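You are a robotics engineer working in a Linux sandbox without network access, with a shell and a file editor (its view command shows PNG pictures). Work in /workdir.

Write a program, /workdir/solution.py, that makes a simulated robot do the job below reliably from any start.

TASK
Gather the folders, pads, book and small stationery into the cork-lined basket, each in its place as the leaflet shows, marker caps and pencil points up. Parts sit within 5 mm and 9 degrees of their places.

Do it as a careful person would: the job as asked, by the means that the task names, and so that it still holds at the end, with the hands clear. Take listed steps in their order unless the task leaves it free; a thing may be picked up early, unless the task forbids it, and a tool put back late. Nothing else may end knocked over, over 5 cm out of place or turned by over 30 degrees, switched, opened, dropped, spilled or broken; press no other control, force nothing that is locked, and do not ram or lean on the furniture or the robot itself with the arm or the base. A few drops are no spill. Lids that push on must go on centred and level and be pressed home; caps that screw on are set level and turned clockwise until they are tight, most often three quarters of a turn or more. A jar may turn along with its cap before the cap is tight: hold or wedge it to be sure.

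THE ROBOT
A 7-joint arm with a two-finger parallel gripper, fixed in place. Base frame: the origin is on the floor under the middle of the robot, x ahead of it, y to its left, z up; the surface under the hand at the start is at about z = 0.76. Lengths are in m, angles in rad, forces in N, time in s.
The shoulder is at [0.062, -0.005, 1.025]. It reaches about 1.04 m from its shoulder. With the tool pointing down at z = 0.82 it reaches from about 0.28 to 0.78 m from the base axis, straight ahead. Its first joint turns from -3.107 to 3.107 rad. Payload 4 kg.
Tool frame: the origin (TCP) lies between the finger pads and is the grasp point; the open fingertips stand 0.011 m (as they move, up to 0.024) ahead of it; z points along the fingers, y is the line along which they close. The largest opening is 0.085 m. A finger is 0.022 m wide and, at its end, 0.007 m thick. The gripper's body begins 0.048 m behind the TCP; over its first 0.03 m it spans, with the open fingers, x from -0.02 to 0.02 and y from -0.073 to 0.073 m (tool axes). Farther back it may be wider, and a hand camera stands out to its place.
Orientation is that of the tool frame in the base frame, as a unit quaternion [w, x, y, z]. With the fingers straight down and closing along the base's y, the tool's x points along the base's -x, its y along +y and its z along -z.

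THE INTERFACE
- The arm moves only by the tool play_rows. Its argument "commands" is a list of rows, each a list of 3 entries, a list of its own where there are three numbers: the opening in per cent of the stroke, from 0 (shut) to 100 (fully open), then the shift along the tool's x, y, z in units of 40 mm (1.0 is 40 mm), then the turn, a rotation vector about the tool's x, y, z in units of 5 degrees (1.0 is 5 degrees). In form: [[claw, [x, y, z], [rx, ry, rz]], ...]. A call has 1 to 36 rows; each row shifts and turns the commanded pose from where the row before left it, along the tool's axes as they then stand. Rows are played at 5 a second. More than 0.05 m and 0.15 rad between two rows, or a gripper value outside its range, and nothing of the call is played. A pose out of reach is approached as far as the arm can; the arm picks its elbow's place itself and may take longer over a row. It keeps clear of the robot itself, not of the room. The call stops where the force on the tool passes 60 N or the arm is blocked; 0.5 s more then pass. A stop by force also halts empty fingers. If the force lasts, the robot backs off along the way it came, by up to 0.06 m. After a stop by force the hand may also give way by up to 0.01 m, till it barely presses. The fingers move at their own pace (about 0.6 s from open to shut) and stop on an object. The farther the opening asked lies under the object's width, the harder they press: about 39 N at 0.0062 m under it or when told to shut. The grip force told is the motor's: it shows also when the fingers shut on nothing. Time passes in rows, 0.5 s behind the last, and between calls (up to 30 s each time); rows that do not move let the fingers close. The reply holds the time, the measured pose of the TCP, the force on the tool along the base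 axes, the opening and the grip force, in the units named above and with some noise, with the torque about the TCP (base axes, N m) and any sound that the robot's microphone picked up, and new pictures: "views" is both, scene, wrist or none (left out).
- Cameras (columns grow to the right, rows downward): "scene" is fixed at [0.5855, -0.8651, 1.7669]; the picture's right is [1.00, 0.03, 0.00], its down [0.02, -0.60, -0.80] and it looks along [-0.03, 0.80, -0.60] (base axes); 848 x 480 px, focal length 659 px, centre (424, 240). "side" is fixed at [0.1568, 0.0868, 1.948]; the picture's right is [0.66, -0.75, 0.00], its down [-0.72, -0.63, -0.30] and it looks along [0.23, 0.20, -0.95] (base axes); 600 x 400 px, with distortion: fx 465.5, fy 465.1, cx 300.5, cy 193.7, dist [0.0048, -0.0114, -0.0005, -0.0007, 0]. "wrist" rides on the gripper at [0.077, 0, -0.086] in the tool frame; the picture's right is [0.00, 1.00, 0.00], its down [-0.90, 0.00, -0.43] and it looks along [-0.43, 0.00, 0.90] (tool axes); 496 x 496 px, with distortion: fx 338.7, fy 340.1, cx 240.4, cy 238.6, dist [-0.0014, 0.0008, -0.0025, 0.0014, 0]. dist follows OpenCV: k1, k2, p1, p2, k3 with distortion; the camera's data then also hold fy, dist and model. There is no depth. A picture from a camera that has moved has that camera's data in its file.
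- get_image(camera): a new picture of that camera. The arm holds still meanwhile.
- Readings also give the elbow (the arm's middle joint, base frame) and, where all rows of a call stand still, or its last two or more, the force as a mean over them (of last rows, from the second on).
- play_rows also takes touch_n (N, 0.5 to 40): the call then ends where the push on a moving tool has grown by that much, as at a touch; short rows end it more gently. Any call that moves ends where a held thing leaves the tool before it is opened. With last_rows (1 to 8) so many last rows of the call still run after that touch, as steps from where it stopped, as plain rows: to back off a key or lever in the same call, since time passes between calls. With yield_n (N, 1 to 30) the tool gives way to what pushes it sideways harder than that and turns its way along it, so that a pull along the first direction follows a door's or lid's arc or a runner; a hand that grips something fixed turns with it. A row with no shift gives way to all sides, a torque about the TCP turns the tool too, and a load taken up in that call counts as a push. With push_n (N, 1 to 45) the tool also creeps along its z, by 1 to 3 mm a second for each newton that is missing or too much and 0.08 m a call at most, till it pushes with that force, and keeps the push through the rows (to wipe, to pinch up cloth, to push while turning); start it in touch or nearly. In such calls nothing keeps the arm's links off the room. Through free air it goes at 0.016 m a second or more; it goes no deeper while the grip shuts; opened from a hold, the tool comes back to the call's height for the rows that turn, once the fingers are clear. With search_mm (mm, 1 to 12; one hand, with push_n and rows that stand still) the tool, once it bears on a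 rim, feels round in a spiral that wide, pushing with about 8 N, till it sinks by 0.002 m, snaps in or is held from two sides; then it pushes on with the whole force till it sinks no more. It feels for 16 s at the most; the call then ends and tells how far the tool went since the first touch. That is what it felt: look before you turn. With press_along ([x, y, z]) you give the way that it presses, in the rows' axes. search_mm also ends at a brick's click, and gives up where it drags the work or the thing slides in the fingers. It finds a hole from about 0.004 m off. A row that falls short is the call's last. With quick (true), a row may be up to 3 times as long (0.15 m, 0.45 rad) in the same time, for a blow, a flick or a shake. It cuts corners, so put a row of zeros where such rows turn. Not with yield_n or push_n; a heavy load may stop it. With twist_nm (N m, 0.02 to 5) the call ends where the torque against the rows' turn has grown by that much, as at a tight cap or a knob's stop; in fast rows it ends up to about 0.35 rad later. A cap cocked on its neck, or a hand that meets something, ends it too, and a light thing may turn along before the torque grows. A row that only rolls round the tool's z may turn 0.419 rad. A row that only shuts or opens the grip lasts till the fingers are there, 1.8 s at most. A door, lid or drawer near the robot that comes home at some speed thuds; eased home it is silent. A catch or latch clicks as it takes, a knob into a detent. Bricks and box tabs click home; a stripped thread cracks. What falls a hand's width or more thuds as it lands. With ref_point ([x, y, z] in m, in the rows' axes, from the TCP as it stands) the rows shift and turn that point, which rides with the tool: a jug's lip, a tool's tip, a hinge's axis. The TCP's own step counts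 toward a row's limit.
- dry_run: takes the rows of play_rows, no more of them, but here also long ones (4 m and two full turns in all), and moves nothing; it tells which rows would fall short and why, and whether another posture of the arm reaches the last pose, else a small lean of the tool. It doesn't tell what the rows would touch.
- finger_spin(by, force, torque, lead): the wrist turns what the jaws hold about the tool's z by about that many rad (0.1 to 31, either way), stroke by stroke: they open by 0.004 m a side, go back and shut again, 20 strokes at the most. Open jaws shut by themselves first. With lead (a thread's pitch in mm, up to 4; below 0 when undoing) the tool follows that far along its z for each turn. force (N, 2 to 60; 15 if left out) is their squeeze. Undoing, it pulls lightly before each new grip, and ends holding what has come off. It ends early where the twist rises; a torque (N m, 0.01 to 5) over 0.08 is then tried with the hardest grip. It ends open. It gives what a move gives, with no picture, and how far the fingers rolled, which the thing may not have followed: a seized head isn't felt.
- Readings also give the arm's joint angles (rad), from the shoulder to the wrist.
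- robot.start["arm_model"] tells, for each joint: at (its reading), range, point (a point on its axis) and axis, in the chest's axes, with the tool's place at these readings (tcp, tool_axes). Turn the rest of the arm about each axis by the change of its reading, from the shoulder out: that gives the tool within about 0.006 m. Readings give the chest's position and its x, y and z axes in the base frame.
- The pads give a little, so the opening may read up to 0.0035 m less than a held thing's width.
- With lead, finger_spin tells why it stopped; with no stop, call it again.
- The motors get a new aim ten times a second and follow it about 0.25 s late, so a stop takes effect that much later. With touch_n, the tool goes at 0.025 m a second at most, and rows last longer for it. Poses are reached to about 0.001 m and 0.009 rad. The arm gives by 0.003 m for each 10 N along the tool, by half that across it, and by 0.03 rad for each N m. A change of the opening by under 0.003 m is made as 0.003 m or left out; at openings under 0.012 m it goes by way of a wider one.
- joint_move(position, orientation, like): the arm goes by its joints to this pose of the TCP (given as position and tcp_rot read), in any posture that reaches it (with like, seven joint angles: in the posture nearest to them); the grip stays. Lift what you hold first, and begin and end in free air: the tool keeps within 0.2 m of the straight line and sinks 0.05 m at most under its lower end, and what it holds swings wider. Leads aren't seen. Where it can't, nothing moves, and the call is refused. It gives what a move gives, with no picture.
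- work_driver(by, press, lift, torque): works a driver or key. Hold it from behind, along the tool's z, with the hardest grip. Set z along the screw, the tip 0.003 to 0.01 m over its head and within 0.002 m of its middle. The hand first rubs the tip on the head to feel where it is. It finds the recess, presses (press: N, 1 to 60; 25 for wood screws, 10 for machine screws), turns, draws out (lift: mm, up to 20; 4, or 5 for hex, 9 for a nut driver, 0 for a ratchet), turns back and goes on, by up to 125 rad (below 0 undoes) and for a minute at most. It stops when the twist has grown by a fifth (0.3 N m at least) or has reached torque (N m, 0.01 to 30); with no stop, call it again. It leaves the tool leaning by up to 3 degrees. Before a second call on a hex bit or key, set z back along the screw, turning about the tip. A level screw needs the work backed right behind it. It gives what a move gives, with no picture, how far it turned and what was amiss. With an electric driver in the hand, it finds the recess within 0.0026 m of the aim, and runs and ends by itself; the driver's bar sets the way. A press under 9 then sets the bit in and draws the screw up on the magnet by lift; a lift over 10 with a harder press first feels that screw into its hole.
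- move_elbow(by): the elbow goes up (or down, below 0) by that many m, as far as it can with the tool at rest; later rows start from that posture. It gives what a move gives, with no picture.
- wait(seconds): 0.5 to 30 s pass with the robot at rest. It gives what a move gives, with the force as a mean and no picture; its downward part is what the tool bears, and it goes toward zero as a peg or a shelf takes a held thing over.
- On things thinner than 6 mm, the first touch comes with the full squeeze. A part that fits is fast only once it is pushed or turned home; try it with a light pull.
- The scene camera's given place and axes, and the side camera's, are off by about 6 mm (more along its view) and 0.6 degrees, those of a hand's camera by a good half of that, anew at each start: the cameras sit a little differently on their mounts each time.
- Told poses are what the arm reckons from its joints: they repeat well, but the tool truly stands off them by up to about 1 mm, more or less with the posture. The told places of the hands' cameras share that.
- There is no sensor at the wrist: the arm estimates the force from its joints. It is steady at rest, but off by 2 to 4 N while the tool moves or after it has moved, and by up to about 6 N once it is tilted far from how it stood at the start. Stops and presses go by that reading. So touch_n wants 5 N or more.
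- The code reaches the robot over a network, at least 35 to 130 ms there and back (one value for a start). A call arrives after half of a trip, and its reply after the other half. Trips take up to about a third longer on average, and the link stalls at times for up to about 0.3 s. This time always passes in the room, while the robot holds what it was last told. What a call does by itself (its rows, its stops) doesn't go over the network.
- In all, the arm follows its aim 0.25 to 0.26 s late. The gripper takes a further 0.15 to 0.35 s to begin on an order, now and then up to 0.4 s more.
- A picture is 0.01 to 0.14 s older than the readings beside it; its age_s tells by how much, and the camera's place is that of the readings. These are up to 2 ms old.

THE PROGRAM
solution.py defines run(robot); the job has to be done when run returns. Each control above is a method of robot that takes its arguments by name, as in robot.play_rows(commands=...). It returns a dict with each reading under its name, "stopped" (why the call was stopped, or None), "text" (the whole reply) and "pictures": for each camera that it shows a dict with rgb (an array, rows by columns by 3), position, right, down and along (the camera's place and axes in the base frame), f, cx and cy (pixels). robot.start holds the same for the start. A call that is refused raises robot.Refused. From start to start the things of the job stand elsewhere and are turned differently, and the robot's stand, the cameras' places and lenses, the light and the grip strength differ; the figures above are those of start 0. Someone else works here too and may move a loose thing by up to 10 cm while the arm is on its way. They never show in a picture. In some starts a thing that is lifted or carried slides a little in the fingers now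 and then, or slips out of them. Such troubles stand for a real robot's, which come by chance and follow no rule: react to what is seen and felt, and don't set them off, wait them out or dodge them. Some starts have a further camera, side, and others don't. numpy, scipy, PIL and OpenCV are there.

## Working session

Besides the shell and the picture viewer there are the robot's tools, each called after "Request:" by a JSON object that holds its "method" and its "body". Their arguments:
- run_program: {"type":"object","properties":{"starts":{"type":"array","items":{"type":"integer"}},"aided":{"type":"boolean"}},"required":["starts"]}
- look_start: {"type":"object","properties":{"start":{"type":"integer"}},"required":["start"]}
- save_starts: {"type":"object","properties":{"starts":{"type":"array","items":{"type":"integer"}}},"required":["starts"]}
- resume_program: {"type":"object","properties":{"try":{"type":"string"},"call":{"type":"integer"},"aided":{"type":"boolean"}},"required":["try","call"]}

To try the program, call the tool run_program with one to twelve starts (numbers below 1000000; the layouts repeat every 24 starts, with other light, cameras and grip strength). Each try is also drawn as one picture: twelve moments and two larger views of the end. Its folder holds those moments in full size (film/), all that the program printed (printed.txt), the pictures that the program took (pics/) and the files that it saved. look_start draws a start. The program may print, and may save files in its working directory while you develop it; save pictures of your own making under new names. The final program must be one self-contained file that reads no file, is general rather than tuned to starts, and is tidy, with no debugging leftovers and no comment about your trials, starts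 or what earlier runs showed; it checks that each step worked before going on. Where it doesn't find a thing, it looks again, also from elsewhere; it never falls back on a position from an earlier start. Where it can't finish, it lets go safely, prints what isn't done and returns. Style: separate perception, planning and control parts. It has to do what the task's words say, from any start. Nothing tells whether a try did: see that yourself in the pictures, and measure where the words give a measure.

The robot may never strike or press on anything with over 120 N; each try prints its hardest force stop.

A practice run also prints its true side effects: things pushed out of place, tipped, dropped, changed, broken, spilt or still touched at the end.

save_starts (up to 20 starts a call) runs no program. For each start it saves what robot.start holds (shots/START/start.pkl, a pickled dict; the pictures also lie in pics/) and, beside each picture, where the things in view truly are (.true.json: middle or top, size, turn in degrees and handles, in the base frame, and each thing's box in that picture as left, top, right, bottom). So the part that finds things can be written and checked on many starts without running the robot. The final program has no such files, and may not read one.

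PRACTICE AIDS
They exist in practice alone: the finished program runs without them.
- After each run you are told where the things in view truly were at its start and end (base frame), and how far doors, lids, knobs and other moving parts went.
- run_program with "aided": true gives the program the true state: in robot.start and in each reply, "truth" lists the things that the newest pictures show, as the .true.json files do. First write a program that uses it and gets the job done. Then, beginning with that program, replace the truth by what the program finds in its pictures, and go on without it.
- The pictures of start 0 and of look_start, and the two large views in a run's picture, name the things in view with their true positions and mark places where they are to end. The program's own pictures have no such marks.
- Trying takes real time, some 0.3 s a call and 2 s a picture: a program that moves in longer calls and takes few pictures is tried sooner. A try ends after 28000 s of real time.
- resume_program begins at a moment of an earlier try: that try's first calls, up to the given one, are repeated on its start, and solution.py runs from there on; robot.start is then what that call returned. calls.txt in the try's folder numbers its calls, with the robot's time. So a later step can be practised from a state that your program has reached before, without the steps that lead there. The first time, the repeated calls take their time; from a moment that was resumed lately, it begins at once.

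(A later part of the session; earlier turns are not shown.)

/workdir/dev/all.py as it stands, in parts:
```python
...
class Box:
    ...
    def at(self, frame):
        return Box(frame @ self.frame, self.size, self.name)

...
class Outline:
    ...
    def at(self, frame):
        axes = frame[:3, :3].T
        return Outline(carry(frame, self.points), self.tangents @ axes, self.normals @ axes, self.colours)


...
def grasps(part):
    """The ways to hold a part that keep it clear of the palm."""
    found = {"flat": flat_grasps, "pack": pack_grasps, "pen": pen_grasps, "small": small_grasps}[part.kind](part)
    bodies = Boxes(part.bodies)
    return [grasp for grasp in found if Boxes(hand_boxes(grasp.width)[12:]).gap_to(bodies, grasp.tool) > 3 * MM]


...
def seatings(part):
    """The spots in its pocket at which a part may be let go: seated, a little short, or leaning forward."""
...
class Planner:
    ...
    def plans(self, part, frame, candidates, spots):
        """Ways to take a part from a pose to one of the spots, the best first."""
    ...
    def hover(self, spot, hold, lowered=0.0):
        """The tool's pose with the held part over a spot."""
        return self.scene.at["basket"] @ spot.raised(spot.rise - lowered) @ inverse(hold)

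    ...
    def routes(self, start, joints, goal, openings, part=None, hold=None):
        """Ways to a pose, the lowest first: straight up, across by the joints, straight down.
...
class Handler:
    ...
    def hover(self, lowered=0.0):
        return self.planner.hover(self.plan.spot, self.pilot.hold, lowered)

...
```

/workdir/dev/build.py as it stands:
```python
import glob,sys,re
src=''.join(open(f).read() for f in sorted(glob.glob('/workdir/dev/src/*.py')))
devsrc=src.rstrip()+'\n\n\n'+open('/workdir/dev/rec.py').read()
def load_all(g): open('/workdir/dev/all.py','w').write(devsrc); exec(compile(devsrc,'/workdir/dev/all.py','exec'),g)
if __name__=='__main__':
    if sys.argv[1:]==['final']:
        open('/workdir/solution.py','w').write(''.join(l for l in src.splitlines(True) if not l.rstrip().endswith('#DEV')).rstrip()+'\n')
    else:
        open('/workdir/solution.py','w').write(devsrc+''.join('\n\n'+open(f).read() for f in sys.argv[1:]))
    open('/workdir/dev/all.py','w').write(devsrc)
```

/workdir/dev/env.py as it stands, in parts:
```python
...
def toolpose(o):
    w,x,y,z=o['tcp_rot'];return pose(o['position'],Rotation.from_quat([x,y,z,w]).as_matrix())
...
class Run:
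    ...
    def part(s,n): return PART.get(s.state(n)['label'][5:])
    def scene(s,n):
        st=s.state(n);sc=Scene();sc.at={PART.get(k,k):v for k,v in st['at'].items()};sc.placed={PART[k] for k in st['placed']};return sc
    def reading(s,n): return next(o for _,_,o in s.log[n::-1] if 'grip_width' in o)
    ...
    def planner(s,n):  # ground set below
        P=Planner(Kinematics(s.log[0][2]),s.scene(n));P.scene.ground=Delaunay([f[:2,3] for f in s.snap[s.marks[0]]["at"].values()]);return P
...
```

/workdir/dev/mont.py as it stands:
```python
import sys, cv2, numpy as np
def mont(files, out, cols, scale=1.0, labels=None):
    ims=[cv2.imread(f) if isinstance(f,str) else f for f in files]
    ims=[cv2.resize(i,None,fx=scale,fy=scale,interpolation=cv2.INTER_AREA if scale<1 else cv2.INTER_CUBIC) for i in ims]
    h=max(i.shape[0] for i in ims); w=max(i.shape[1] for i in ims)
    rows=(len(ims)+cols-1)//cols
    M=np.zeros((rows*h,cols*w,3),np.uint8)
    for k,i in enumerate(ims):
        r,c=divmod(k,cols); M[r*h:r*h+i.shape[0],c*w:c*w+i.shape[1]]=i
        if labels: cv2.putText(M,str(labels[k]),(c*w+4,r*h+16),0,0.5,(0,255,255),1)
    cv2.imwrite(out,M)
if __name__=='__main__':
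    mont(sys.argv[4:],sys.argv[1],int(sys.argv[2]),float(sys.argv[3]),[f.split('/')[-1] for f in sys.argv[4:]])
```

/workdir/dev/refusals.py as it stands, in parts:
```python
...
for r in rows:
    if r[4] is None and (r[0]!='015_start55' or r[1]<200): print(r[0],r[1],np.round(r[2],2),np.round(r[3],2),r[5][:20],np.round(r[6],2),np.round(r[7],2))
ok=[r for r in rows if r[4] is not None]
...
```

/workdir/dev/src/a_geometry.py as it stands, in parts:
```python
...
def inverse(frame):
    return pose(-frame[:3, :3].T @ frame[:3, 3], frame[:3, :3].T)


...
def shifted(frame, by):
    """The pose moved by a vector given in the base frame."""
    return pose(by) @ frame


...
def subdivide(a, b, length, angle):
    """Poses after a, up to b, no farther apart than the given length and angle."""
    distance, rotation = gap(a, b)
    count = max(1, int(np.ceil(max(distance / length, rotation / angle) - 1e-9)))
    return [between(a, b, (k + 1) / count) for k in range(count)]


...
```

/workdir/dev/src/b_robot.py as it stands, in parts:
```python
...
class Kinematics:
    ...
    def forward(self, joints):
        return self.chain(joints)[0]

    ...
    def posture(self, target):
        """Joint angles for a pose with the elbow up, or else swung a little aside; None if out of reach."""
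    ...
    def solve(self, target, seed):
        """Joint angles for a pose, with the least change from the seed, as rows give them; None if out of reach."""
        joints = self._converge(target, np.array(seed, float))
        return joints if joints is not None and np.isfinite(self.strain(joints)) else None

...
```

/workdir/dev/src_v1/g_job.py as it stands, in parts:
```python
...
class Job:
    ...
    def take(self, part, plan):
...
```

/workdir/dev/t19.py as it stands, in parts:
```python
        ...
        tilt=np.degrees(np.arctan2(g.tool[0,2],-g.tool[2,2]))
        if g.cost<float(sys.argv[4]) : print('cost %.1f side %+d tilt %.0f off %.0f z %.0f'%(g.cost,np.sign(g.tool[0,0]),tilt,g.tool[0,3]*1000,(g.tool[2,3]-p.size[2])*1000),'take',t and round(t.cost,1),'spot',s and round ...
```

```bash
cd /workdir; cat dev/src/f_control.py dev/env.py
```

```text
# ======================================================================================
# Control
# ======================================================================================

TOUCH = 8.0  # newtons


class Trouble(Exception):
    """A step did not go as planned."""


class OutOfReach(Trouble):
    """The arm could not get to a pose."""


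class Lost(Trouble):
    """A part is nowhere to be seen."""


class Arm:
    """Moves the tool along poses and keeps the latest readings."""

    ROWS_A_CALL = 36
    ROW_SHIFT, ROW_TURN = 0.04, 5 * DEG
    STEADY, GENTLE, CREEP = (0.025, 0.075), (0.007, 0.03), (0.0015, 0.01)  # length and angle of a row

    def __init__(self, robot):
        self.robot = robot
        self.kinematics = Kinematics(robot.start)
        self.reading = robot.start
        self.aim = self.tool
        self.claw = 100.0
        self.holding = False

    @property
    def tool(self):
        w, x, y, z = self.reading["tcp_rot"]
        return pose(self.reading["position"], Rotation.from_quat([x, y, z, w]).as_matrix())

    @property
    def joints(self):
        return np.array(self.reading["joint angles"])

    @property
    def opening(self):
        return self.reading["grip_width"]

    def note(self, reading, aim):
        """Takes in the reply to a move. Returns why the arm stopped early, or None."""
        self.reading = reading
        self.aim = self.tool if reading["stopped"] else aim
        if self.holding and (self.opening < 2.5 * MM or "left the tool" in (reading["stopped"] or "")):
            self.holding = False
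            raise Trouble("it slipped from the fingers")
        return reading["stopped"]

    def play(self, poses, **options):
        """Plays one call's worth of poses and a row at rest."""
        rows, last = [], self.aim
        for following in poses + poses[-1:]:
            step = inverse(last) @ following
            rows.append([self.claw, (step[:3, 3] / self.ROW_SHIFT).tolist(), (rotvec(step) / self.ROW_TURN).tolist()])
            last = following
        return self.note(self.robot.play_rows(commands=rows, **options), last)

    def glide(self, path, pace=STEADY):
        """Follows a path through free air, easing in and out."""
        path = [self.aim] + list(path)
        spans = [max(np.divide(gap(a, b), pace)) for a, b in zip(path, path[1:])]
        marks = np.r_[0, np.cumsum(spans)]
        if marks[-1] < 0.01:
            return
        calls = int(np.ceil(marks[-1] / (self.ROWS_A_CALL - 4)))
        share = marks[-1] / calls
        count = int(np.ceil(share)) + 2
        speeds = np.minimum(np.minimum(np.arange(count) + 1, count - np.arange(count)) / 3, 1)
        for call in range(calls):
            poses = []
            for mark in share * (call + np.cumsum(speeds) / speeds.sum()):
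                k = min(np.searchsorted(marks, mark, side="right") - 1, len(spans) - 1)
                poses.append(between(path[k], path[k + 1], min(1, (mark - marks[k]) / max(spans[k], 1e-9))))
            if self.play(poses):
                raise Trouble("the arm was stopped")
            distance, angle = gap(self.tool, self.aim)
            if distance > 6 * MM or angle > 2 * DEG:
                self.aim = self.tool
                raise OutOfReach("the arm fell short of its path")

    def shift(self, by, pace=GENTLE):
        self.glide([shifted(self.aim, by)], pace)

    def feel(self, legs, touch=TOUCH):
        """Follows (pose, row length) legs until the tool meets something, and tells whether it did."""
        poses, batch = [], self.ROWS_A_CALL - 1
        for end, length in legs:
            poses += subdivide(poses[-1] if poses else self.aim, end, length, self.GENTLE[1])
        return any(self.play(poses[first:first + batch], touch_n=touch) for first in range(0, len(poses), batch))

    def swing(self, first, last):
        """Goes from one posture to another by the joints, or along the same way by rows where that is refused."""
        stages = np.linspace(first, last, int(np.abs(last - first)[:6].max() / 0.8) + 2)
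        for before, after in zip(stages, stages[1:]):
            if not self.move_joints(self.kinematics.forward(after), like=after.tolist()):
                self.glide([self.kinematics.forward(joints) for joints in np.linspace(before, after, 25)[1:]])

    def move_joints(self, target, **options):
        """Lets the robot find its own way to a pose, and tells whether it found one."""
        x, y, z, w = Rotation.from_matrix(target[:3, :3]).as_quat()
        try:
            reply = self.robot.joint_move(position=target[:3, 3].tolist(), orientation=[w, x, y, z], **options)
        except self.robot.Refused:
            return False
        if self.note(reply, target):
            raise Trouble("the arm was stopped")
        return True

    def set_opening(self, opening):
        claw = float(np.clip(100 * opening / FULL_OPENING, 0, 100))
        self.holding = False
        if claw != self.claw:
            self.claw = claw
            self.play([self.aim])

    def grip(self, width):
        """Shuts the fingers and tells whether they hold something that wide."""
        self.set_opening(0)
        self.holding = abs(self.opening - width) < min(4.5 * MM, width / 2)
        return self.holding

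    def picture(self):
        return self.robot.get_image(camera="wrist")["pictures"]["wrist"]


class Pilot:
    """Takes the hand about the scene along planned ways, and takes the pictures."""

    def __init__(self, arm, planner):
        self.arm, self.planner = arm, planner
        self.mount, self.gains = np.eye(4), (1, 1, 1)
        self.load = self.hold = None  # the part in the hand, and its pose in the tool frame

    def look(self):
        view = View(self.arm.picture(), self.arm.opening, self.mount, self.gains)
        if self.load:
            view.leave_out(body.grown(2 * MM).at(view.tool @ self.hold) for body in self.load.bodies)
        self.arm.aim = view.tool
        return view

    def ways(self, goal, opening=None):
        openings = (self.arm.opening, self.arm.opening if opening is None else opening)
        return self.planner.routes(self.arm.aim, self.arm.joints, goal, openings, self.load, self.hold)

    def go_over(self, goal, opening=None):
        """Goes to where the way down to a pose begins, and sets the fingers there."""
        for tried in range(4):
            for top, postures in itertools.islice(self.ways(goal, opening), tried, tried + 1):
                try:
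                    self.arm.glide([top])
                    for first, last in itertools.pairwise(postures):
                        self.arm.swing(first, last)
                except OutOfReach:
                    trace("NOTE out of reach")  #DEV
                    self.unwind()
                    continue
                if opening is not None:
                    self.arm.set_opening(opening)
                return
        raise Trouble("there is no free way")

    def unwind(self):
        """Gets the arm out of a posture from which the planned ways fail: up, then to an easy one."""
        arm, refuge = self.arm, self.planner.refuge(self.arm.aim)
        trace("NOTE unwind")  #DEV
        with contextlib.suppress(OutOfReach):
            arm.shift(Z * max(0, refuge[2, 3] - 0.1 - arm.aim[2, 3]), Arm.STEADY)
        if not arm.move_joints(refuge, like=arm.kinematics.posture(refuge).tolist()):
            arm.move_joints(refuge)

    def lower(self, goal):
        """Goes straight down to a pose and tells whether the way was free; if not, it backs off a little."""
        met = gap(self.arm.aim, goal)[0] > 0.5 * MM and self.arm.feel([(goal, 0.02)], 1.25 * TOUCH)
        if met:
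            self.arm.shift(Z * HOVER)
        return not met

    def go(self, goal, opening=None):
        self.go_over(goal, opening)
        if not self.lower(goal):
            raise Trouble("the way down was not free")

    def view_of(self, target, distance, heading=None, tilt=0):
        """A view of a point, as a list that is empty if the arm finds no place to look from."""
        opening = None if self.load else FULL_OPENING
        if not any(self.ways(self.planner.refuge(self.arm.aim))):
            self.unwind()
        for tool in itertools.islice(self.planner.outlooks(target, distance, heading, tilt), 6):
            if any(self.ways(tool, opening)):
                self.go(tool, opening)
                return [self.look()]
        return []


import sys,pickle,json,time; sys.path.insert(0,'/workdir/dev')
import build; build.load_all(globals())
from geo import load,bgr,start
from mont import mont
np.set_printoptions(suppress=True,precision=4,linewidth=170)
def rec(run): return pickle.load(open(f'/workdir/runs/{run}/rec.pkl','rb'))
def campose(c): return pose(c['position'],Rotation.from_matrix(np.array([c['right'],c['down'],c['along']]).T).as_matrix())
def toolpose(o):
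    w,x,y,z=o['tcp_rot'];return pose(o['position'],Rotation.from_quat([x,y,z,w]).as_matrix())
def pics(run):
    out=[];last=None
    for n,k,o in rec(run):
        if 'position' in o: last=o
        if n!='start' and 'wrist' in (o.get('pictures') or {}): out.append((o['pictures']['wrist'],last))
    return out
PART={p.name:p for p in STEPS}
def overlay(v,items,k=2,hiders=(),box=None,edges=True):
    im=cv2.resize(np.uint8(255*np.clip(v.rgb[:,:,::-1]/255,0,1)**0.8),None,fx=k,fy=k,interpolation=cv2.INTER_CUBIC)
    for sh,fr in items:
        o=visible_outline(v,sh,fr,hiders)
        if not len(o.points): continue
        for x,y in v.project(carry(fr,o.points)): cv2.circle(im,(int(round((x+.5)*k-.5)),int(round((y+.5)*k-.5))),1,(255,0,255),-1)
    if box is not None:
        x,y=np.clip(v.project(np.array(box[0])),box[1],496-box[1]).astype(int)*k;r=box[1]*k;im=im[y-r:y+r,x-r:x+r]
    return im
def truth(run):
    t=rec(run)[0][2]['truth']; return t['things'] if isinstance(t,dict) else t
def worst(hand,boxes,tool):
    r=[(Boxes([h]).gap_to(Boxes([b]),tool),h.name,b.name) for b in boxes if Boxes(hand).gap_to(Boxes([b]),tool)<0.03 for h in hand]
    g=min(r) if r else (.03,'','');return '%.1f %s/%s'%(g[0]*1000,g[1],g[2])
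def scene_upto(s,name):
    S=pickle.load(open('/workdir/dev/scenes.pkl','rb'));k=Kinematics(start(s));sc=Scene();sc.at={PART.get(n,n):f for n,f in S[s].items()};P=Planner(k,sc);P.surveyed=True
    for p in STEPS:
        if p.name==name: return k,sc,P,p
        sc.at[p]=sc.seat(p);sc.placed.add(p)
import glob,os
def rundir(r): return sorted(glob.glob(f'/workdir/runs/{r}*'))[0] if not os.path.isdir(f'/workdir/runs/{r}') else f'/workdir/runs/{r}'
class Run:
    def __init__(s,r):
        s.d=rundir(r);s.log=pickle.load(open(s.d+'/rec.pkl','rb'));s.snap=pickle.load(open(s.d+'/snap.pkl','rb'));s.marks=sorted(k for k in s.snap if isinstance(k,int))
    def state(s,n): return s.snap[max([m for m in s.marks if m<n] or s.marks[:1])]
    def part(s,n): return PART.get(s.state(n)['label'][5:])
    def scene(s,n):
        st=s.state(n);sc=Scene();sc.at={PART.get(k,k):v for k,v in st['at'].items()};sc.placed={PART[k] for k in st['placed']};return sc
    def reading(s,n): return next(o for _,_,o in s.log[n::-1] if 'grip_width' in o)
    def picture(s,n,cam='wrist'):
        p=dict(s.log[n][2]['pictures'][cam]);p['rgb']=cv2.imdecode(p['rgb'],1);return p
    def view(s,n):
        st=s.state(n) if s.marks else dict(mount=np.eye(4),gains=(1,1,1));return View(s.picture(n),s.reading(n)['grip_width'],st['mount'],st['gains'])
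    def fits(s,n): return {k[1]:v for k,v in s.snap.items() if isinstance(k,tuple) and k[0]==n}
    def shots(s): return [i for i,(n,k,o) in enumerate(s.log) if n=='get_image' and 'wrist' in o['pictures']]
    def planner(s,n):  # ground set below
        P=Planner(Kinematics(s.log[0][2]),s.scene(n));P.scene.ground=Delaunay([f[:2,3] for f in s.snap[s.marks[0]]["at"].values()]);return P
def things(o):
    t=o.get('truth') or [];return t['things'] if isinstance(t,dict) else t
def nearest(o,point):
    T=things(o)
    return min(T,key=lambda t:np.linalg.norm(np.array(t['centre'])-point)) if T else None
```

```bash
cd /workdir; cat dev/src/b_robot.py dev/src/g_scout.py
```

```text
# ======================================================================================
# The robot's shape and kinematics
# ======================================================================================

FULL_OPENING = 0.0853
CAMERA_MOUNT = pose((0.077, 0, -0.086), rot(Y * -25.46 * DEG) @ rot(Z * 90 * DEG))
TOOL_DOWN = np.diag([1.0, -1.0, -1.0])  # fingers down, the camera towards +x
MAST = [
    Box.spanning((-0.092, -0.028), (0.128, 0.192), (0.7, 1.55), "mast"),
    Box.spanning((-0.13, 0.04), (0.06, 0.26), (1.52, 1.72), "head"),
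]


def fingertip(opening):
    """How far the fingertips stand ahead of the TCP; they swing on links."""
    return np.sqrt(0.0575**2 - (opening / 2 - 0.0057) ** 2) - 0.033


def hand_boxes(opening):
    """The gripper, its cameras and the wrist, in the tool frame."""
    tip, half = fingertip(opening), opening / 2
    swing = np.arcsin(0.037 / 0.0575) - np.arcsin((half - 0.0057) / 0.0575) - 0.12
    boxes = []
    for side in (-1, 1):
        knuckle = np.array([0, side * (half + 0.0255), tip - 0.051])
        crank = np.array([0, side * (0.0306 + 0.0317 * np.cos(swing)), -0.0835 + 0.0317 * np.sin(swing)])
        root = np.array([0, side * (half + 0.0075), tip - 0.0445])
        boxes += [
            Box.spanning((-0.011, 0.011), (side * half, side * (half + 0.0075)), (tip - 0.038, tip), "pad"),
            Box.bar((0, side * (half + 0.005), tip - 0.024), root + Y * side * 0.002, 0.022, 0.01, "finger"),
            Box.bar((0, side * (half + 0.009), tip - 0.031), knuckle, 0.027, 0.011, "finger"),
            Box.bar(knuckle, crank, 0.027, 0.013, "finger"),
            Box.bar((0, side * 0.0306, -0.0835), crank, 0.02, 0.014, "finger"),
            Box.bar((0, side * 0.0132, -0.0775), root, 0.039, 0.012, "finger"),
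        ]
    return boxes + [
        Box.spanning((-0.031, 0.031), (-0.0425, 0.0425), (-0.11, -0.0635), "palm"),
        Box.spanning((-0.058, -0.03), (-0.021, 0.021), (-0.125, -0.075), "plug"),
        Box.spanning((0.062, 0.105), (-0.016, 0.016), (-0.122, -0.079), "camera"),
        Box.spanning((0.03, 0.07), (-0.008, 0.008), (-0.135, -0.098), "camera"),
        Box.spanning((0.03, 0.084), (-0.05, 0.05), (-0.175, -0.136), "camera"),
        Box.spanning((-0.04, 0.04), (-0.04, 0.04), (-0.22, -0.1), "wrist"),
        Box.spanning((-0.05, 0.05), (-0.05, 0.05), (-0.355, -0.22), "wrist"),
    ]


class Kinematics:
    """The arm as turns about its joints' axes."""

    LIMIT_MARGIN = 0.06
    LINK_RADIUS = 0.055
    MAST_MARGIN = 0.03
    STRAIGHTEST_ELBOW = 0.2
    UPTURNED_WRIST = 1.9  # the robot finds no way by its joints to postures with the fifth one farther round
    HAND_LENGTH = 0.31

    def __init__(self, start):
        model = start["arm_model"]
        chest = pose(start["chest position"], np.array(start["chest axes"]).T)
        self.zero = np.array(model["at"])
        self.axes = unit(model["axis"]) @ chest[:3, :3].T
        self.points = carry(chest, model["point"])
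        self.tool = chest @ pose(model["tcp"], Rotation.from_matrix(np.array(model["tool_axes"]).T).as_matrix())
        self.low, self.high = (np.array(model["range"]) + [self.LIMIT_MARGIN, -self.LIMIT_MARGIN]).T
        self.low[3] = self.STRAIGHTEST_ELBOW
        self.shoulder = self.points[1]
        self.mast = Boxes(MAST)

    def chain(self, joints):
        """The tool's pose, and a point on each joint's axis with that axis."""
        rotation, shift = np.eye(3), np.zeros(3)
        points, axes = np.empty((7, 3)), np.empty((7, 3))
        for k, change in enumerate(joints - self.zero):
            points[k], axes[k] = rotation @ self.points[k] + shift, rotation @ self.axes[k]
            rotation = rotation @ rot(self.axes[k] * change)
            shift = points[k] - rotation @ self.points[k]
        return pose(shift, rotation) @ self.tool, points, axes

    def forward(self, joints):
        return self.chain(joints)[0]

    def _wrist(self, tool):
        return tool[:3, 3] - self.HAND_LENGTH * tool[:3, 2] - self.shoulder

    def stretch(self, tool):
        """How far the wrist is from the shoulder."""
        return np.linalg.norm(self._wrist(tool))

    def posture(self, target):
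        """Joint angles for a pose with the elbow up, or else swung a little aside; None if out of reach."""
        if not 0.2 < self.stretch(target) < 0.74:
            return None
        found = []
        for swivel in (0, 0.45, -0.45, 0.9, -0.9):
            joints = self._converge(target, self._first_guess(target, swivel), held=[2])
            if joints is not None:
                joints[6] = wrap(joints[6])
                found.append((self.strain(joints), tuple(joints)))
                if min(found)[0] < 0.5:
                    break
        return np.array(min(found)[1]) if found and np.isfinite(min(found)[0]) else None

    def strain(self, joints):
        """A cost that grows towards the joints' limits, the robot's mast, a low elbow and a straight wrist."""
        room = np.minimum(joints - self.low, self.high - joints) / 0.25
        room = np.r_[room, (self.clearance(joints, self.mast) - self.MAST_MARGIN) / 0.02]
        if room.min() < 0:
            return np.inf
        return np.sum(np.maximum(0, 1 - room)) * 3 + abs(joints[2]) + max(0, 1 - abs(joints[5]) / 0.2)

    def solve(self, target, seed):
        """Joint angles for a pose, with the least change from the seed, as rows give them; None if out of reach."""
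        joints = self._converge(target, np.array(seed, float))
        return joints if joints is not None and np.isfinite(self.strain(joints)) else None

    def _converge(self, target, joints, held=()):
        for _ in range(40):
            tool, points, axes = self.chain(joints)
            spin = cv2.Rodrigues(target[:3, :3] @ tool[:3, :3].T)[0].ravel()
            error = np.r_[target[:3, 3] - tool[:3, 3], 0.3 * spin]
            if np.abs(error).max() < 2e-4:
                return joints
            jacobian = np.vstack([np.cross(axes, tool[:3, 3] - points).T, 0.3 * axes.T])
            jacobian[:, list(held)] = 0
            step = jacobian.T @ np.linalg.solve(jacobian @ jacobian.T + 1e-4 * np.eye(6), error)
            joints = joints + step * min(1, 0.5 / np.abs(step).max())
        return None

    def _first_guess(self, target, swivel):
        """Puts the wrist in its place, then turns its three joints, the first of them as little as can be."""
        wrist = self._wrist(target)
        joints = np.array([np.arctan2(wrist[1], wrist[0]), 0.4, swivel, 1.5, 0, 0, 0])
        for _ in range(8):
            _, points, axes = self.chain(joints)
            jacobian = np.cross(axes, points[5] - points).T[:, [0, 1, 3]]
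            step = np.linalg.lstsq(jacobian, self.shoulder + wrist - points[5], rcond=1e-3)[0]
            joints[[0, 1, 3]] += np.clip(step, -0.5, 0.5)
        tool, _, axes = self.chain(joints)
        frame = np.array([np.cross(axes[5], axes[4]), axes[5], axes[4]]).T
        change = frame.T @ target[:3, :3] @ tool[:3, :3].T @ frame
        first, bend, last = Rotation.from_matrix(change).as_euler("ZYZ")
        if abs(first) > np.pi / 2:
            first, bend, last = wrap(first + np.pi), -bend, wrap(last + np.pi)
        joints[4:] = first, bend, last * np.sign(axes[6] @ axes[4])
        return joints

    def clearance(self, joints, obstacles):
        """The gap between obstacles and the links from the upper arm's last third to the wrist."""
        shoulder, elbow, wrist = self.chain(joints)[1][[1, 3, 5]]
        links = np.vstack([np.linspace((shoulder + 2 * elbow) / 3, elbow, 4), np.linspace(elbow, wrist, 8)])
        return obstacles.distances(links).min() - self.LINK_RADIUS


class Scout:
    """Goes looking for things and notes them in the scene."""

    SURVEY = [(-0.38, 0.02), (-0.12, -0.18), (0.17, -0.18), (0.44, -0.15), (0.38, 0.1)]  # in the basket's frame
    WIDER_SURVEY = [(-0.35, -0.2), (0.6, -0.05), (0.3, -0.3), (-0.45, 0.2), (0.05, 0.25), (0.0, -0.3)]
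    ASIDE = [(0.06, 0.06, 0), (-0.06, -0.06, 0), (0.1, -0.1, 0), (-0.1, 0.1, 0)]

    def __init__(self, pilot, scene):
        self.pilot, self.scene = pilot, scene

    def find_basket(self):
        for azimuth in np.array([20, -20, 55, 0, 40, -50, 85]) * DEG:
            centre = rot(Z * azimuth) @ X * 0.55 + Z * CORK_TOP
            views = self.pilot.view_of(centre, 0.5)
            found = search_basket(self.scene, views, centre, 0.25) if views else None
            if found and found.holds(0.75, 200) and self.calibrate(views, found.frame):
                return
        raise Trouble("the basket was not found")

    def calibrate(self, views, basket):
        """Learns the camera's mount and colour cast from views round the basket."""
        middle = basket[:3, 3]
        azimuth = np.arctan2(middle[1], middle[0])
        for roll in np.array([-90, 0, 90]) * DEG:
            tool = pose((*middle[:2], TABLE + 0.31), rot(Z * (azimuth + roll)) @ TOOL_DOWN)
            if any(self.pilot.ways(tool)):
                self.pilot.go(tool)
                views.append(self.pilot.look())
        views += self.pilot.view_of(middle, 0.4, azimuth + np.pi, 35)
        mount, found = calibrate(views, basket)
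        trace("calibrate", mount=np.r_[mount[:3, 3], rotvec(mount)] * 1000, fit=found)  #DEV
        if found.holds(0.75):
            self.pilot.mount, self.pilot.gains = mount, colour_gains(views, found.frame)
            self.scene.at["basket"] = found.frame
        return found.holds(0.75)

    def survey(self, wanted):
        """Looks over the table, and farther afield if need be, until the wanted things are all found."""
        scene, views = self.scene, []
        for spots in [self.SURVEY] + [[spot] for spot in self.WIDER_SURVEY]:
            for spot in spots:
                views += self.pilot.view_of(carry(scene.at["basket"], (*spot, 0)), 0.45)
            wanted = [thing for thing in wanted if not (views and self.find(thing, views))]
            if not wanted:
                break
        return not wanted

    def find(self, thing, views):
        """Searches views of the table for a thing, and tells whether it was found."""
        scene, basket = self.scene, self.scene.at["basket"]
        if thing == "leaflet":
            found = search_leaflet(views, carry(basket, (0.35, 0.2, 0)), 0.25, yaw_of(basket) + np.arange(-50, 51, 3) * DEG)
            good, parts = found.holds(0.55), []
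        elif thing in FIXTURES:
            centre, parts = carry(basket, X * (-0.36 if thing == "rack" else 0.34)), [p for p in STEPS if p.holder == thing]
            found = search_holder(thing, parts, facing(views, centre), centre, 0.25, yaw_of(basket) + np.arange(30, 151, 2) * DEG)
            good = found.holds(0.4)
        else:
            found = search_part(scene, thing, views, carry(basket, (0.1, -0.1, 0)), 0.55)
            good, parts = found.holds(0.4, 40), []
        trace(_nm(thing), fit=found)  #DEV
        if good:
            scene.at.update({thing: found.frame} | {part: found.frame @ part.home for part in parts})
        return good

    def find_again(self, part):
        """Looks for a part round where it was last known: in its pocket, in its holder, then anywhere."""
        scene, spots = self.scene, carry(self.scene.at["basket"], [(*spot, 0) for spot in self.SURVEY + self.WIDER_SURVEY])
        if part in scene.at:
            centre = carry(scene.at[part], part.middle)
            if np.linalg.norm((centre - scene.seat(part)[:3, 3])[:2]) < 0.025 and self.inspect(part):
                scene.placed.add(part)
                return
            if self.look_round(part, centre, self.ASIDE):
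                return
            spots = sorted(spots, key=lambda spot: np.linalg.norm(spot - centre))
        if part.kind == "small" and self.survey([part]):
            return
        if part.kind == "flat" or not any(self.look_round(part, spot, self.ASIDE[:2]) for spot in spots):
            raise Lost("it was not found")

    def look_round(self, part, centre, asides):
        """Takes more and more views about a point till the part is found, and tells whether it was."""
        views = []
        for aside in asides:
            views += self.pilot.view_of(centre + aside, 0.36)
            if len(views) > 1 and (self.find_in_holder(part, views) or self.find_loose(part, views, centre)):
                return True
        return False

    def find_in_holder(self, part, views):
        scene, holder = self.scene, self.scene.holder(part)
        if holder is None:
            return False
        yaws = yaw_of(scene.at[holder]) + np.arange(-50, 51, 2) * DEG
        found = search_holder(holder, scene.members(holder), views, scene.at[holder][:3, 3], 0.15, yaws)
        trace(holder, fit=found, was=scene.at[holder])  #DEV
        if found.holds(0.45, 50) and max(np.divide(gap(found.frame, scene.at[holder]), (5 * MM, 2 * DEG))) > 1:
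            scene.move(holder, found.frame)
        found = track_part(scene, part, views)
        trace(part.name, fit=found, was=scene.at[part])  #DEV
        if found.holds(0.45):
            scene.at[part] = found.frame
        return found.holds(0.45)

    def find_loose(self, part, views, centre):
        for view in views:
            view.leave_out(self.scene.doubles(part))
        found = search_dropped(self.scene, part, views, centre)
        trace(part.name, fit=found, was=self.scene.at.get(part))  #DEV
        if found.holds(0.5, 40):
            self.scene.at[part] = found.frame
        return found.holds(0.5, 40)

    def orient(self, part):
        """Looks at a stapler from the side, where hinge and jaw differ most. Tells whether it was seen."""
        scene, frame, views, found = self.scene, self.scene.at[part], [], None
        outer = np.sign(frame[:3, 1] @ (frame - scene.at["basket"])[:3, 3])
        for side, aside in itertools.product((outer, -outer), (0, 40)):
            views += self.pilot.view_of(carry(frame, part.middle), 0.24, yaw_of(frame) + side * (90 + aside) * DEG, 45)
            if views:
                other, found = sorted((track_part(scene, part, views, spin) for spin in (0, np.pi)), key=Fit.merit)
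                trace("orient", fit=found, other=other.support, was=frame)  #DEV
                if found.count >= 40 and (found.support < 0.3 or found.support > other.support + 0.15):
                    break
        if found and found.holds(0.5):
            scene.at[part] = found.frame
        return found is None or found.holds(0.5)

    def sees_basket(self):
        """Tells whether the basket is about where it was, for all that the camera shows from here."""
        scene = self.scene
        found = track_basket(scene, [self.pilot.look()])
        trace("basket", fit=found, was=scene.at["basket"])  #DEV
        if found.count < 100:
            return True
        if found.support < 0.45 or max(np.divide(gap(found.frame, scene.at["basket"]), (4 * MM, 1.5 * DEG))) > 1:
            return False
        scene.move("basket", between(scene.at["basket"], found.frame, found.count / (found.count + 900)))
        return True

    def find_basket_again(self):
        """Looks for the basket round where it was, and returns how far it has moved."""
        scene, basket, views = self.scene, self.scene.at["basket"], []
        for aside in ((0.06, -0.08, 0), (-0.06, -0.08, 0), (0.15, 0, 0), (-0.15, 0, 0)):
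            views += self.pilot.view_of(carry(basket, aside), 0.48)
            if len(views) > 1:
                found = search_basket(scene, views, basket[:3, 3], 0.15, yaw_of(basket) + np.arange(-50, 51, 2) * DEG)
                trace("basket", fit=found, was=basket)  #DEV
                if found.holds(0.7, 80):
                    scene.move("basket", shifted(found.frame, Z * (basket[2, 3] - found.frame[2, 3])))
                    return gap(basket, scene.at["basket"])[0]
        raise Trouble("the basket was not found again")

    def view_from_front(self, target, distance, aside, tilt):
        return self.pilot.view_of(target, distance, yaw_of(self.scene.at["basket"]) + (90 + aside) * DEG, -tilt)

    def overview(self):
        points = carry(self.scene.at["basket"], [(x, -0.02, 0.06) for x in (-0.07, 0.07)])
        return [view for point in points for view in self.view_from_front(point, 0.34, 0, 10)]

    def inspect(self, part):
        """Looks closely at a part's pocket, and tells whether the part is in it."""
        scene, views = self.scene, []
        top = carry(scene.seat(part), Z * part.size[2])
        for aside, tilt in ((35, 20), (-35, 20), (0, 0)):
            views += self.view_from_front(top, 0.26, aside, tilt)
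            if len(views) > 1:
                found = track_seated(scene, part, views)
                trace("inspect", fit=found, part=part.name, lean=scene.at["basket"][:3, :3].T @ scene.lean(part, found.frame) * 1000)  #DEV
                if shows_seated(part, found):
                    scene.at[part] = found.frame if scene.leans(part, found.frame) else scene.seat(part)
                    return True
        return False
```

```bash
cd /workdir; cat dev/src/h_handler.py dev/src/i_job.py; cat dev/jit.py
```

```text
class Handler:
    """Takes the parts up and sets them down, checking each step."""

    NEAR = 0.035  # from where the last look is taken before a grasp

    def __init__(self, pilot, scout):
        self.pilot, self.scout = pilot, scout
        self.arm, self.planner, self.scene = pilot.arm, pilot.planner, scout.scene
        self.plan = None

    def fetch(self, part, sure):
        """Takes a part up. When it has only just been found, a poor sight of it is no reason to stop."""
        if part in STAPLERS and self.scene.at[part][2, 2] > 0.9 and not self.scout.orient(part) and not sure:
            raise Trouble("it is not where it was")
        if not any(self.approach(part, sure) for _ in range(3)):
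            raise Trouble("it does not stay where it is seen")
        tool = self.scene.at[part] @ self.plan.take.tool
        if not (self.reach(tool) and self.arm.grip(self.plan.grasp.width)):
            self.arm.set_opening(self.plan.grasp.wide)
            self.arm.glide([tool @ pose(-Z * STAND_OFF)], Arm.GENTLE)
            raise Trouble("the fingers did not get hold of it")
        trace("grip", width=self.arm.opening * 1000, want=self.plan.grasp.width * 1000)  #DEV
        self.pilot.load, self.pilot.hold = part, inverse(self.plan.grasp.tool)
        fault("lift", self, part)  #DEV
        self.arm.glide([shifted(tool, Z * self.plan.take.lift)], Arm.GENTLE)

    def approach(self, part, sure):
        """Brings the open hand close to a part, looking on the way. Tells whether the plan still stands."""
        arm, scene = self.arm, self.scene
        self.plan = plan = self.planner.choose(part, arm.aim, arm.joints, arm.opening)
        if plan is None:
            raise Trouble("there is no way to take it")
        trace("plan", cost=plan.cost, final=plan.spot.final, short=(plan.spot.frame[2, 3] + part.depth) * 1000, lean=np.degrees(np.arccos(min(1, plan.spot.frame[2, 2]))))  #DEV
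        stand_off = scene.at[part] @ plan.take.tool @ pose(-Z * STAND_OFF)
        self.pilot.go(stand_off, plan.grasp.wide)
        for near in (False, True):
            blocked = near and arm.feel([(scene.at[part] @ plan.take.tool @ pose(-Z * self.NEAR), 6 * MM)])
            found = track_part(scene, part, [self.pilot.look()])
            trace("near" if near else "track", fit=found, was=scene.at[part])  #DEV
            seen = found.holds(0.33)
            moved = seen and max(np.divide(gap(found.frame, scene.at[part]), (8 * MM, 8 * DEG))) > 1
            if blocked or (not sure and (not seen or (moved and part.holder))):
                arm.glide([stand_off], Arm.GENTLE)
                raise Trouble("it is not where it was")
            if seen:
                scene.at[part] = found.frame
            if moved:
                arm.glide([stand_off], Arm.GENTLE)
                return False
        arm.glide([scene.at[part] @ plan.take.tool @ pose(-Z * self.NEAR)], Arm.GENTLE)
        return True

    def reach(self, tool):
        """Puts the open fingers round the part, and tells whether they got there."""
        arm, short = self.arm, self.plan.grasp.short
        if arm.feel([(tool, 3 * MM)]):
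            return False
        if short:
            arm.feel([(tool @ pose(Z * (short + 4 * MM)), 0.7 * MM)], 6)
            trace("NOTE reach", beyond=((inverse(tool) @ arm.tool)[2, 3] - short) * 1000)  #DEV
            arm.glide([tool @ pose(Z * min((inverse(tool) @ arm.tool)[2, 3], short + 1.5 * MM))], Arm.CREEP)
        return True

    def hover(self, lowered=0.0):
        return self.planner.hover(self.plan.spot, self.pilot.hold, lowered)

    def deliver(self, part):
        """Takes the held part to the planned spot and lets it go there."""
        if not self.plan.spot.final:
            self.set_down(part)
            return
        hovers = self.bring(part)
        if part.kind == "flat":
            inserted = (hovers and self.insert()) or any(self.square_up(part) and self.insert() for _ in range(3))
        else:
            inserted = hovers and any(self.insert(aside) for aside in self.feelers())
        if not inserted:
            raise Trouble("it does not go into its pocket")
        self.let_go()
        self.scene.put_in(part)

    def bring(self, part):
        """Brings the held part over its pocket, looking out for the basket. Tells whether it hangs free there."""
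        for sure in (False, True):
            self.pilot.go_over(self.hover())
            if self.scout.sees_basket() or sure:
                free = self.descend()
                if self.scout.sees_basket() or sure:
                    return free
            trace("NOTE basket doubted")  #DEV
            self.scout.find_basket_again()
            self.choose_spot(part, seatings(part))

    def descend(self):
        """Lowers the held part to over its spot. Tells whether it hangs free; not if it has slid far in the fingers."""
        free = self.pilot.lower(self.hover())
        if not free and self.arm.aim[2, 3] > self.hover()[2, 3] + 0.04:
            raise Trouble("the way down was not free")
        return free

    def choose_spot(self, part, spots):
        spot = self.planner.best_spot(self.plan.grasp, spots, self.planner.obstacles(without=[part]))
        if spot is None:
            raise Trouble("there is no way to set it down")
        self.plan.spot = spot

    def feelers(self):
        """Offsets at which to try a pocket; most lie along the pads, where the part may have slid."""
        across = unit(self.hover()[:3, 1] * [1, 1, 0])
        along = np.cross(across, Z)
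        steps = [(0, 0), (2, 0), (-2, 0), (0, 1.5), (0, -1.5), (4.5, 0), (-4.5, 0)]
        return [(a * along + b * across) * MM for a, b in steps]

    def insert(self, aside=0 * Z):
        """Lowers the held part into its pocket and tells whether it went in; if not, it is lifted again."""
        arm, over = self.arm, shifted(self.hover(), aside)
        depth = self.plan.spot.rise - HOVER - 0.3 * MM

        def sunk_by(length):
            return shifted(self.hover(HOVER + length), aside)

        def sunk():
            return ((over - arm.tool) @ self.pilot.hold)[2, 3] - HOVER

        arm.glide([over], Arm.GENTLE)
        fault("insert", self, self.pilot.load)  #DEV
        stopped = arm.feel([(sunk_by(-5 * MM), 3 * MM), (sunk_by(3 * MM), MM), (sunk_by(depth), 2 * MM)])
        if stopped and 8 * MM < sunk() < depth - 3 * MM:
            arm.shift(Z * 1.5 * MM)
            stopped = arm.feel([(sunk_by(depth), 1.5 * MM)])
        trace("insert", aside=aside * 1000, sunk=sunk() * 1000, of=depth * 1000, stopped=stopped)  #DEV
        if stopped and sunk() < max(3 * MM, depth - 0.012):
            arm.glide([over], Arm.GENTLE)
            return False
        return True

    def square_up(self, part):
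        """Stands a folder or pad that has slid in the fingers on the cork before its slot, and takes it afresh.

        Tells whether there was room for that.
        """
        arm, pilot = self.arm, self.pilot
        standing = self.scene.at["basket"] @ pose((part.mouth[0], part.mouth[1] - part.mouth[3] / 2 - 8 * MM, 0))
        plan = next(self.planner.plans(part, standing, sighting_grasps(part, self.plan.grasp), seatings(part)), None)
        if plan is None:
            return False
        tool = standing @ inverse(pilot.hold)
        arm.shift(Z * 0.012)
        arm.glide([shifted(tool, Z * (arm.aim[2, 3] - tool[2, 3]))], Arm.GENTLE)
        arm.feel([(tool, 1.5 * MM)], 2 * TOUCH)
        trace("stand", short=(arm.tool[2, 3] - tool[2, 3]) * 1000)  #DEV
        arm.set_opening(plan.grasp.ajar)
        arm.glide([shifted(tool, Z * 0.5 * MM), standing @ plan.grasp.tool], Arm.GENTLE)
        if not arm.grip(plan.grasp.width):
            raise Trouble("the fingers did not get hold of it")
        pilot.load = None
        slide = slide_of(part, pilot.look(), standing)
        trace("NOTE squared", slide=slide * 1000)  #DEV
        pilot.load, pilot.hold, self.plan = part, inverse(plan.grasp.tool) @ pose(X * slide), plan
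        arm.shift(Z * HOVER)
        return True

    def set_down(self, part):
        """Puts the held part down at the planned spot outside the basket."""
        self.pilot.go_over(self.hover())
        self.descend()
        self.arm.feel([(self.hover(self.plan.spot.rise), 1.5 * MM)], 6)
        self.let_go()
        self.scene.at[part] = self.scene.at["basket"] @ self.plan.spot.frame

    def put_aside(self, part):
        self.choose_spot(part, self.planner.parkings(part))
        self.set_down(part)

    def let_go(self):
        grasp, spot = self.plan.grasp, self.plan.spot
        self.arm.set_opening(grasp.ajar)
        self.pilot.load = self.pilot.hold = None
        self.arm.glide([self.arm.aim @ inverse(spot.withdrawn(grasp, 0)) @ spot.withdrawn(grasp, RETREAT)], Arm.GENTLE)

    def note_drop(self, part):
        """After a slip: notes where the part should have come down, and takes the hand away."""
        scene, fallen = self.scene, self.arm.tool @ self.pilot.hold
        if np.linalg.norm((fallen - scene.at[part])[:2, 3]) > 0.03:
            scene.at[part] = shifted(fallen, Z * (TABLE - Boxes(part.bodies).lowest(fallen)))
        self.let_go()

    def abandon(self, part):
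        """Frees the hand of a part that cannot be stowed: on a clear spot, or else straight down."""
        try:
            self.put_aside(part)
        except Trouble:
            if self.arm.holding:
                self.arm.feel([(shifted(self.arm.aim, Z * (TABLE - self.arm.aim[2, 3])), 3 * MM)], 6)
            if self.pilot.load:
                self.note_drop(part)

    def straighten(self, part):
        """Sets a leaning part upright by drawing its top along under a fingertip."""
        arm, nudge = self.arm, self.planner.nudge(part)
        if nudge is None:
            raise Trouble("there is no way to set it upright")
        touch, back = nudge
        self.pilot.go(shifted(touch, Z * 0.025), NARROW)
        met = arm.feel([(shifted(touch, Z * 7 * MM), 4 * MM), (shifted(touch, -Z * 4 * MM), 0.7 * MM)], 6)
        trace("NOTE nudge", part=part.name, met=met, at=(arm.tool[2, 3] - touch[2, 3]) * 1000)  #DEV
        if met:
            arm.shift(-Z * 2.5 * MM, Arm.CREEP)
        arm.shift(back, Arm.CREEP)
        arm.shift(Z * 8 * MM, Arm.CREEP)
        arm.shift(Z * 0.02)


# ======================================================================================
# The job
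# ======================================================================================


def neighbours(part):
    """The part, and the folders and pads that the fingers may brush as they let it go."""
    return [other for other in STEPS
            if other is part or (other.kind == part.kind == "flat" and abs(other.mouth[1] - part.mouth[1]) < 0.035)]


class Job:
    """Stows the parts in the leaflet's order and sees to it that they stay as they should."""

    ATTEMPTS = 6

    def __init__(self, robot):
        self.arm, self.scene = Arm(robot), Scene()
        self.pilot = Pilot(self.arm, Planner(self.arm.kinematics, self.scene))
        self.scout = Scout(self.pilot, self.scene)
        self.handler = Handler(self.pilot, self.scout)
        self.troubles = {}  # for each part that is amiss, what went wrong last

    def run(self):
        self.explore()
        for part in STEPS:
            self.stow(part)
        for _ in range(3):
            trace("==== review", job=self)  #DEV
            for part in [part for part in STEPS if part not in self.scene.placed]:
                self.stow(part)
            if self.review(STEPS, self.scout.overview()):
                break
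        trace("==== end", job=self)  #DEV
        self.pilot.view_of(self.scene.at["basket"][:3, 3], 0.5)

    def explore(self):
        scene = self.scene
        self.arm.shift(Z * max(0.01, TABLE + 0.39 - self.arm.aim[2, 3]), Arm.STEADY)
        self.scout.find_basket()
        self.scout.survey(["rack", "pen rest", "leaflet"] + [part for part in STEPS if part.kind == "small"])
        if "rack" not in scene.at:
            raise Trouble("the rack was not found")
        scene.ground = Delaunay([frame[:2, 3] for frame in scene.at.values()])

    def stow(self, part):
        """Gets one part into its pocket, mending what goes wrong on the way."""
        for _ in range(self.ATTEMPTS):
            trace("==== " + part.name, job=self)  #DEV
            try:
                sure = (part in self.troubles or part not in self.scene.at) and self.recover(part)
                self.troubles.pop(part, None)
                if part not in self.scene.placed:
                    if not self.pilot.load:
                        self.handler.fetch(part, sure)
                    self.handler.deliver(part)
                if part in self.scene.placed:
                    self.review(neighbours(part), [self.pilot.look()], straighten=part.kind == "flat")
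                if part in self.scene.placed:
                    return
            except Trouble as trouble:
                trace("TROUBLE", why=trouble)  #DEV
                self.arm.robot.get_image(camera="scene")  #DEV
                self.troubles[part] = trouble
                if isinstance(trouble, Lost):
                    break
        if self.pilot.load:
            self.handler.abandon(part)

    def recover(self, part):
        """Gets back to a known state after trouble. Tells whether the part has just been found."""
        if self.pilot.load and not self.arm.holding:
            self.handler.note_drop(part)
        if not self.pilot.load:
            self.scout.find_again(part)
            return True
        if self.scout.find_basket_again() > 3 * MM or part.kind == "flat":
            self.handler.choose_spot(part, seatings(part))
        else:
            self.handler.put_aside(part)
        return False

    def review(self, parts, views, straighten=True):
        """Checks those of the parts that are in the basket, more closely where the views leave a doubt.

        Tells whether all was well without the hand's doing anything.
        """
        scene, well = self.scene, len(self.scene.placed) == len(STEPS)
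        for part in [part for part in parts if part in scene.placed]:
            self.troubles.pop(part, None)
            found = track_seated(scene, part, views)
            trace("seated", fit=found, part=part.name, lean=scene.at["basket"][:3, :3].T @ scene.lean(part, found.frame) * 1000)  #DEV
            if not shows_seated(part, found) or (straighten and scene.leans(part, found.frame, 0.7)):
                try:
                    well &= self.settle(part, straighten)
                except Trouble as trouble:
                    trace("TROUBLE", why=trouble)  #DEV
                    self.troubles[part], well = trouble, False
        return well

    def settle(self, part, straighten):
        """Makes sure that a part is in its pocket and sets it upright. Tells whether it needed nothing."""
        for nudges in range(4):
            if not self.scout.inspect(part):
                self.scene.placed.remove(part)
                raise Trouble("it is not seen in its pocket")
            if not (straighten and self.scene.leans(part, self.scene.at[part])):
                return nudges == 0
            self.handler.straighten(part)
        raise Trouble("it does not stay upright")

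    def report(self):
        for part in STEPS:
            if part not in self.scene.placed or part in self.troubles:
                print(f"Not done: the {part.name} ({self.troubles.get(part, 'its turn did not come')}).")


def run(robot):
    robot = Recorder(robot)  #DEV
    job = Job(robot)
    try:
        job.run()
    except Trouble as trouble:
        print(f"Stopped: {trouble}.")
    finally:  #DEV
        robot.save()  #DEV
    job.report()
from env import *
S=pickle.load(open('/workdir/dev/scenes.pkl','rb'));K=pickle.load(open('/workdir/dev/kins.pkl','rb'))
def finish(sc):
    sc.ground=Delaunay([f[:2,3] for f in sc.at.values()]);return sc
def known(s):
    sc=Scene();sc.at={PART.get(n,n):f for n,f in S[s].items()};return Kinematics(K[s]),finish(sc)
def jittered(s):
    r=np.random.default_rng(s);U=r.uniform;k=Kinematics(K[s%11]);sc=Scene()
    B=upright(U(.43,.49),U(.29,.41),CORK_TOP,-45*DEG) if s%2 else upright(U(.49,.51),U(-.14,.04),CORK_TOP,-90*DEG);sc.at['basket']=B
    def put(thing,boxes,xs,ys,yaws,m):
        for _ in range(3000):
            f=upright(*carry(B,(U(*xs),U(*ys),0))[:2],TABLE,yaw_of(B)+U(*yaws)*DEG)
            flat=lambda bs:Boxes([Box(pose((*b.frame[:2,3],0),b.frame[:3,:3]),b.size) if b.frame[2,2]>.99 or abs(b.frame[2,2])<.1 else b for b in bs])
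            if flat([b.at(f) for b in boxes]).gap_to(flat(sc.boxes()))>m: sc.at[thing]=f;return f
        raise RuntimeError(thing)
    f=put('rack',FIXTURES['rack'],(-.42,-.355),(-.03,.09),(67,103),.003);sc.at.update({p:f@p.home for p in RACKED})
    f=put('pen rest',FIXTURES['pen rest'],(.31,.35),(-.03,.03),(75,105),.018);sc.at.update({p:f@p.home for p in PENS})
    put('leaflet',[solid('l',(-215,215),(-5,260),(0,50))],(.26,.45),(.14,.17),(-10,4),.0)
    for p in STEPS:
        if p.kind=='small': put(p,p.bodies,(-.22,.51),(-.21,.05),(0,360),.018)
    return k,finish(sc)
if __name__=='__main__':
  for s in map(int,sys.argv[1:]):
    k,sc=known(s) if s<100 else jittered(s);P=Planner(k,sc)
    tool=next(P.outlooks(sc.at['basket'][:3,3],.45));q=k.posture(tool);op=FULL_OPENING;out=[];t0=time.time()
    for p in STEPS:
        for leg in range(3):
            t=time.time();a=P.choose(p,tool,q,op)
            if a is None: out.append('%s NO PLAN %.0fs'%(p.name,time.time()-t));break
            end=sc.at["basket"]@a.spot.frame@a.grasp.tool;tool=sc.at["basket"]@a.spot.withdrawn(a.grasp,RETREAT);q=P.follow([end,tool],k.posture(P.hover(a.spot,inverse(a.grasp.tool))));op=a.grasp.ajar
            g=a.grasp.tool;tip=carry(g,Z*fingertip(a.grasp.width))
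            msg='%s %.1f (g%.1f t%.1f s%.1f)'%(p.name,a.cost,a.grasp.cost,a.take.cost,a.spot.cost)
            if len(sys.argv)==2: print(msg,'tilt %.0f tip x%.0f bite %.0f short %.0f lean %.1f %.0fs'%(np.degrees(np.arccos(-g[2,2])),tip[0]*1000,(p.size[2]-tip[2])*1000,(a.spot.frame[2,3]+p.depth)*1000,np.degrees(np.arccos(min(1,a.spot.frame[2,2]))),time.time()-t))
            if not a.spot.final: out.append('DETOUR '+msg+' %.0fs'%(time.time()-t));sc.at[p]=sc.at['basket']@a.spot.frame;continue
            if a.cost>10 or leg: out.append(msg)
            break
        sc.put_in(p)
    print(s,'%.0fs'%(time.time()-t0),'; '.join(out),flush=True)
```

```bash
cd /workdir; python3 dev/build.py; cd dev; cat > t40.py <<'E'
from env import *
R=Run('015_start55')
n=[m for m in R.marks if R.snap[m]['label'].startswith('==== batt')][0]+1
P=R.planner(n);k=P.kinematics;part=R.part(n);print(part.name,k.low,k.high)
o=R.reading(n-1);tool=toolpose(o);q=np.array(o['joint angles'])
for plan in itertools.islice(P.plans(part,P.scene.at[part],grasps(part),seatings(part)),14):
    hold=inverse(plan.grasp.tool);goal=P.hover(plan.spot,hold)
    lifted=shifted(P.scene.at[part]@plan.take.tool,Z*plan.take.lift)
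    print('cost %.1f'%plan.cost,'g%.1f s%.1f'%(plan.grasp.cost,plan.spot.cost),'goal',k.posture(goal).round(2))
    for top,ps in itertools.islice(P.routes(lifted,None,goal,(plan.grasp.width,)*2,part,hold),2):
        path=subdivide(k.forward(ps[-1]),goal,0.02,0.1);qq=ps[-1];out=[]
        for t in path:
            qq=k.solve(t,qq) if qq is not None else None
        print('    ',[p.round(2).tolist() for p in ps][-1],'->',None if qq is None else qq.round(2))
E
python3 t40.py
```

```text
battery pack [-2.9943 -2.1391 -2.9943  0.2    -2.9943 -1.982  -2.9943] [2.9943 2.1391 2.9943 2.4707 2.9943 1.982  2.9943]
cost 1.8 g0.7 s1.0 goal [ 0.38  0.31  0.45  2.21 -0.46  0.33 -2.7 ]
cost 2.6 g0.3 s2.1 goal [-0.35  0.32 -0.45  2.27  0.84  0.21  2.3 ]
cost 3.8 g0.0 s3.7 goal [-0.35  0.31 -0.45  2.36 -1.39 -0.16 -1.76]
     [-0.08, -0.21, -0.09, 2.4, -0.94, 0.01, -2.21] -> [-0.04  0.28 -0.07  2.37 -0.83 -0.04 -2.33]
     [-1.96, -0.69, -0.9, 1.68, -0.99, 1.58, -2.22] -> [-2.18 -0.96 -1.44  2.35 -1.59  1.16 -1.61]
cost 4.9 g1.0 s3.8 goal [-0.34  0.37 -0.45  2.09  0.39  0.48  2.75]
cost 9.5 g1.3 s8.0 goal [-0.35  0.31 -0.45  2.35  1.57  0.16 -1.58]
     [-0.79, 0.22, -0.93, 2.24, 0.74, 0.33, -0.74] -> [-0.12  0.28 -0.17  2.36  1.53  0.06 -1.54]
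     [-1.16, 0.16, -1.29, 2.14, 0.43, 0.48, -0.42] -> [-0.1   0.28 -0.15  2.36  1.52  0.05 -1.53]
cost 10.3 g1.7 s8.5 goal [-0.35  0.31 -0.45  2.3   1.02  0.18 -1.02]
     [-0.76, 0.24, -0.91, 2.2, 0.61, 0.4, -0.61] -> [-0.36  0.32 -0.47  2.3   1.02  0.19 -1.03]
     [-0.14, -0.17, -0.14, 2.39, -0.4, 0.05, 0.38] -> [-0.12  0.28 -0.17  2.31  0.54  0.11 -0.55]
cost 12.1 g2.0 s10.1 goal [-0.35  0.32 -0.45  2.29  0.91  0.2  -0.92]
     [-1.2, -0.01, -1.19, 1.93, -0.03, 0.78, 0.03] -> [-0.39  0.33 -0.5   2.29  0.97  0.21 -0.97]
```

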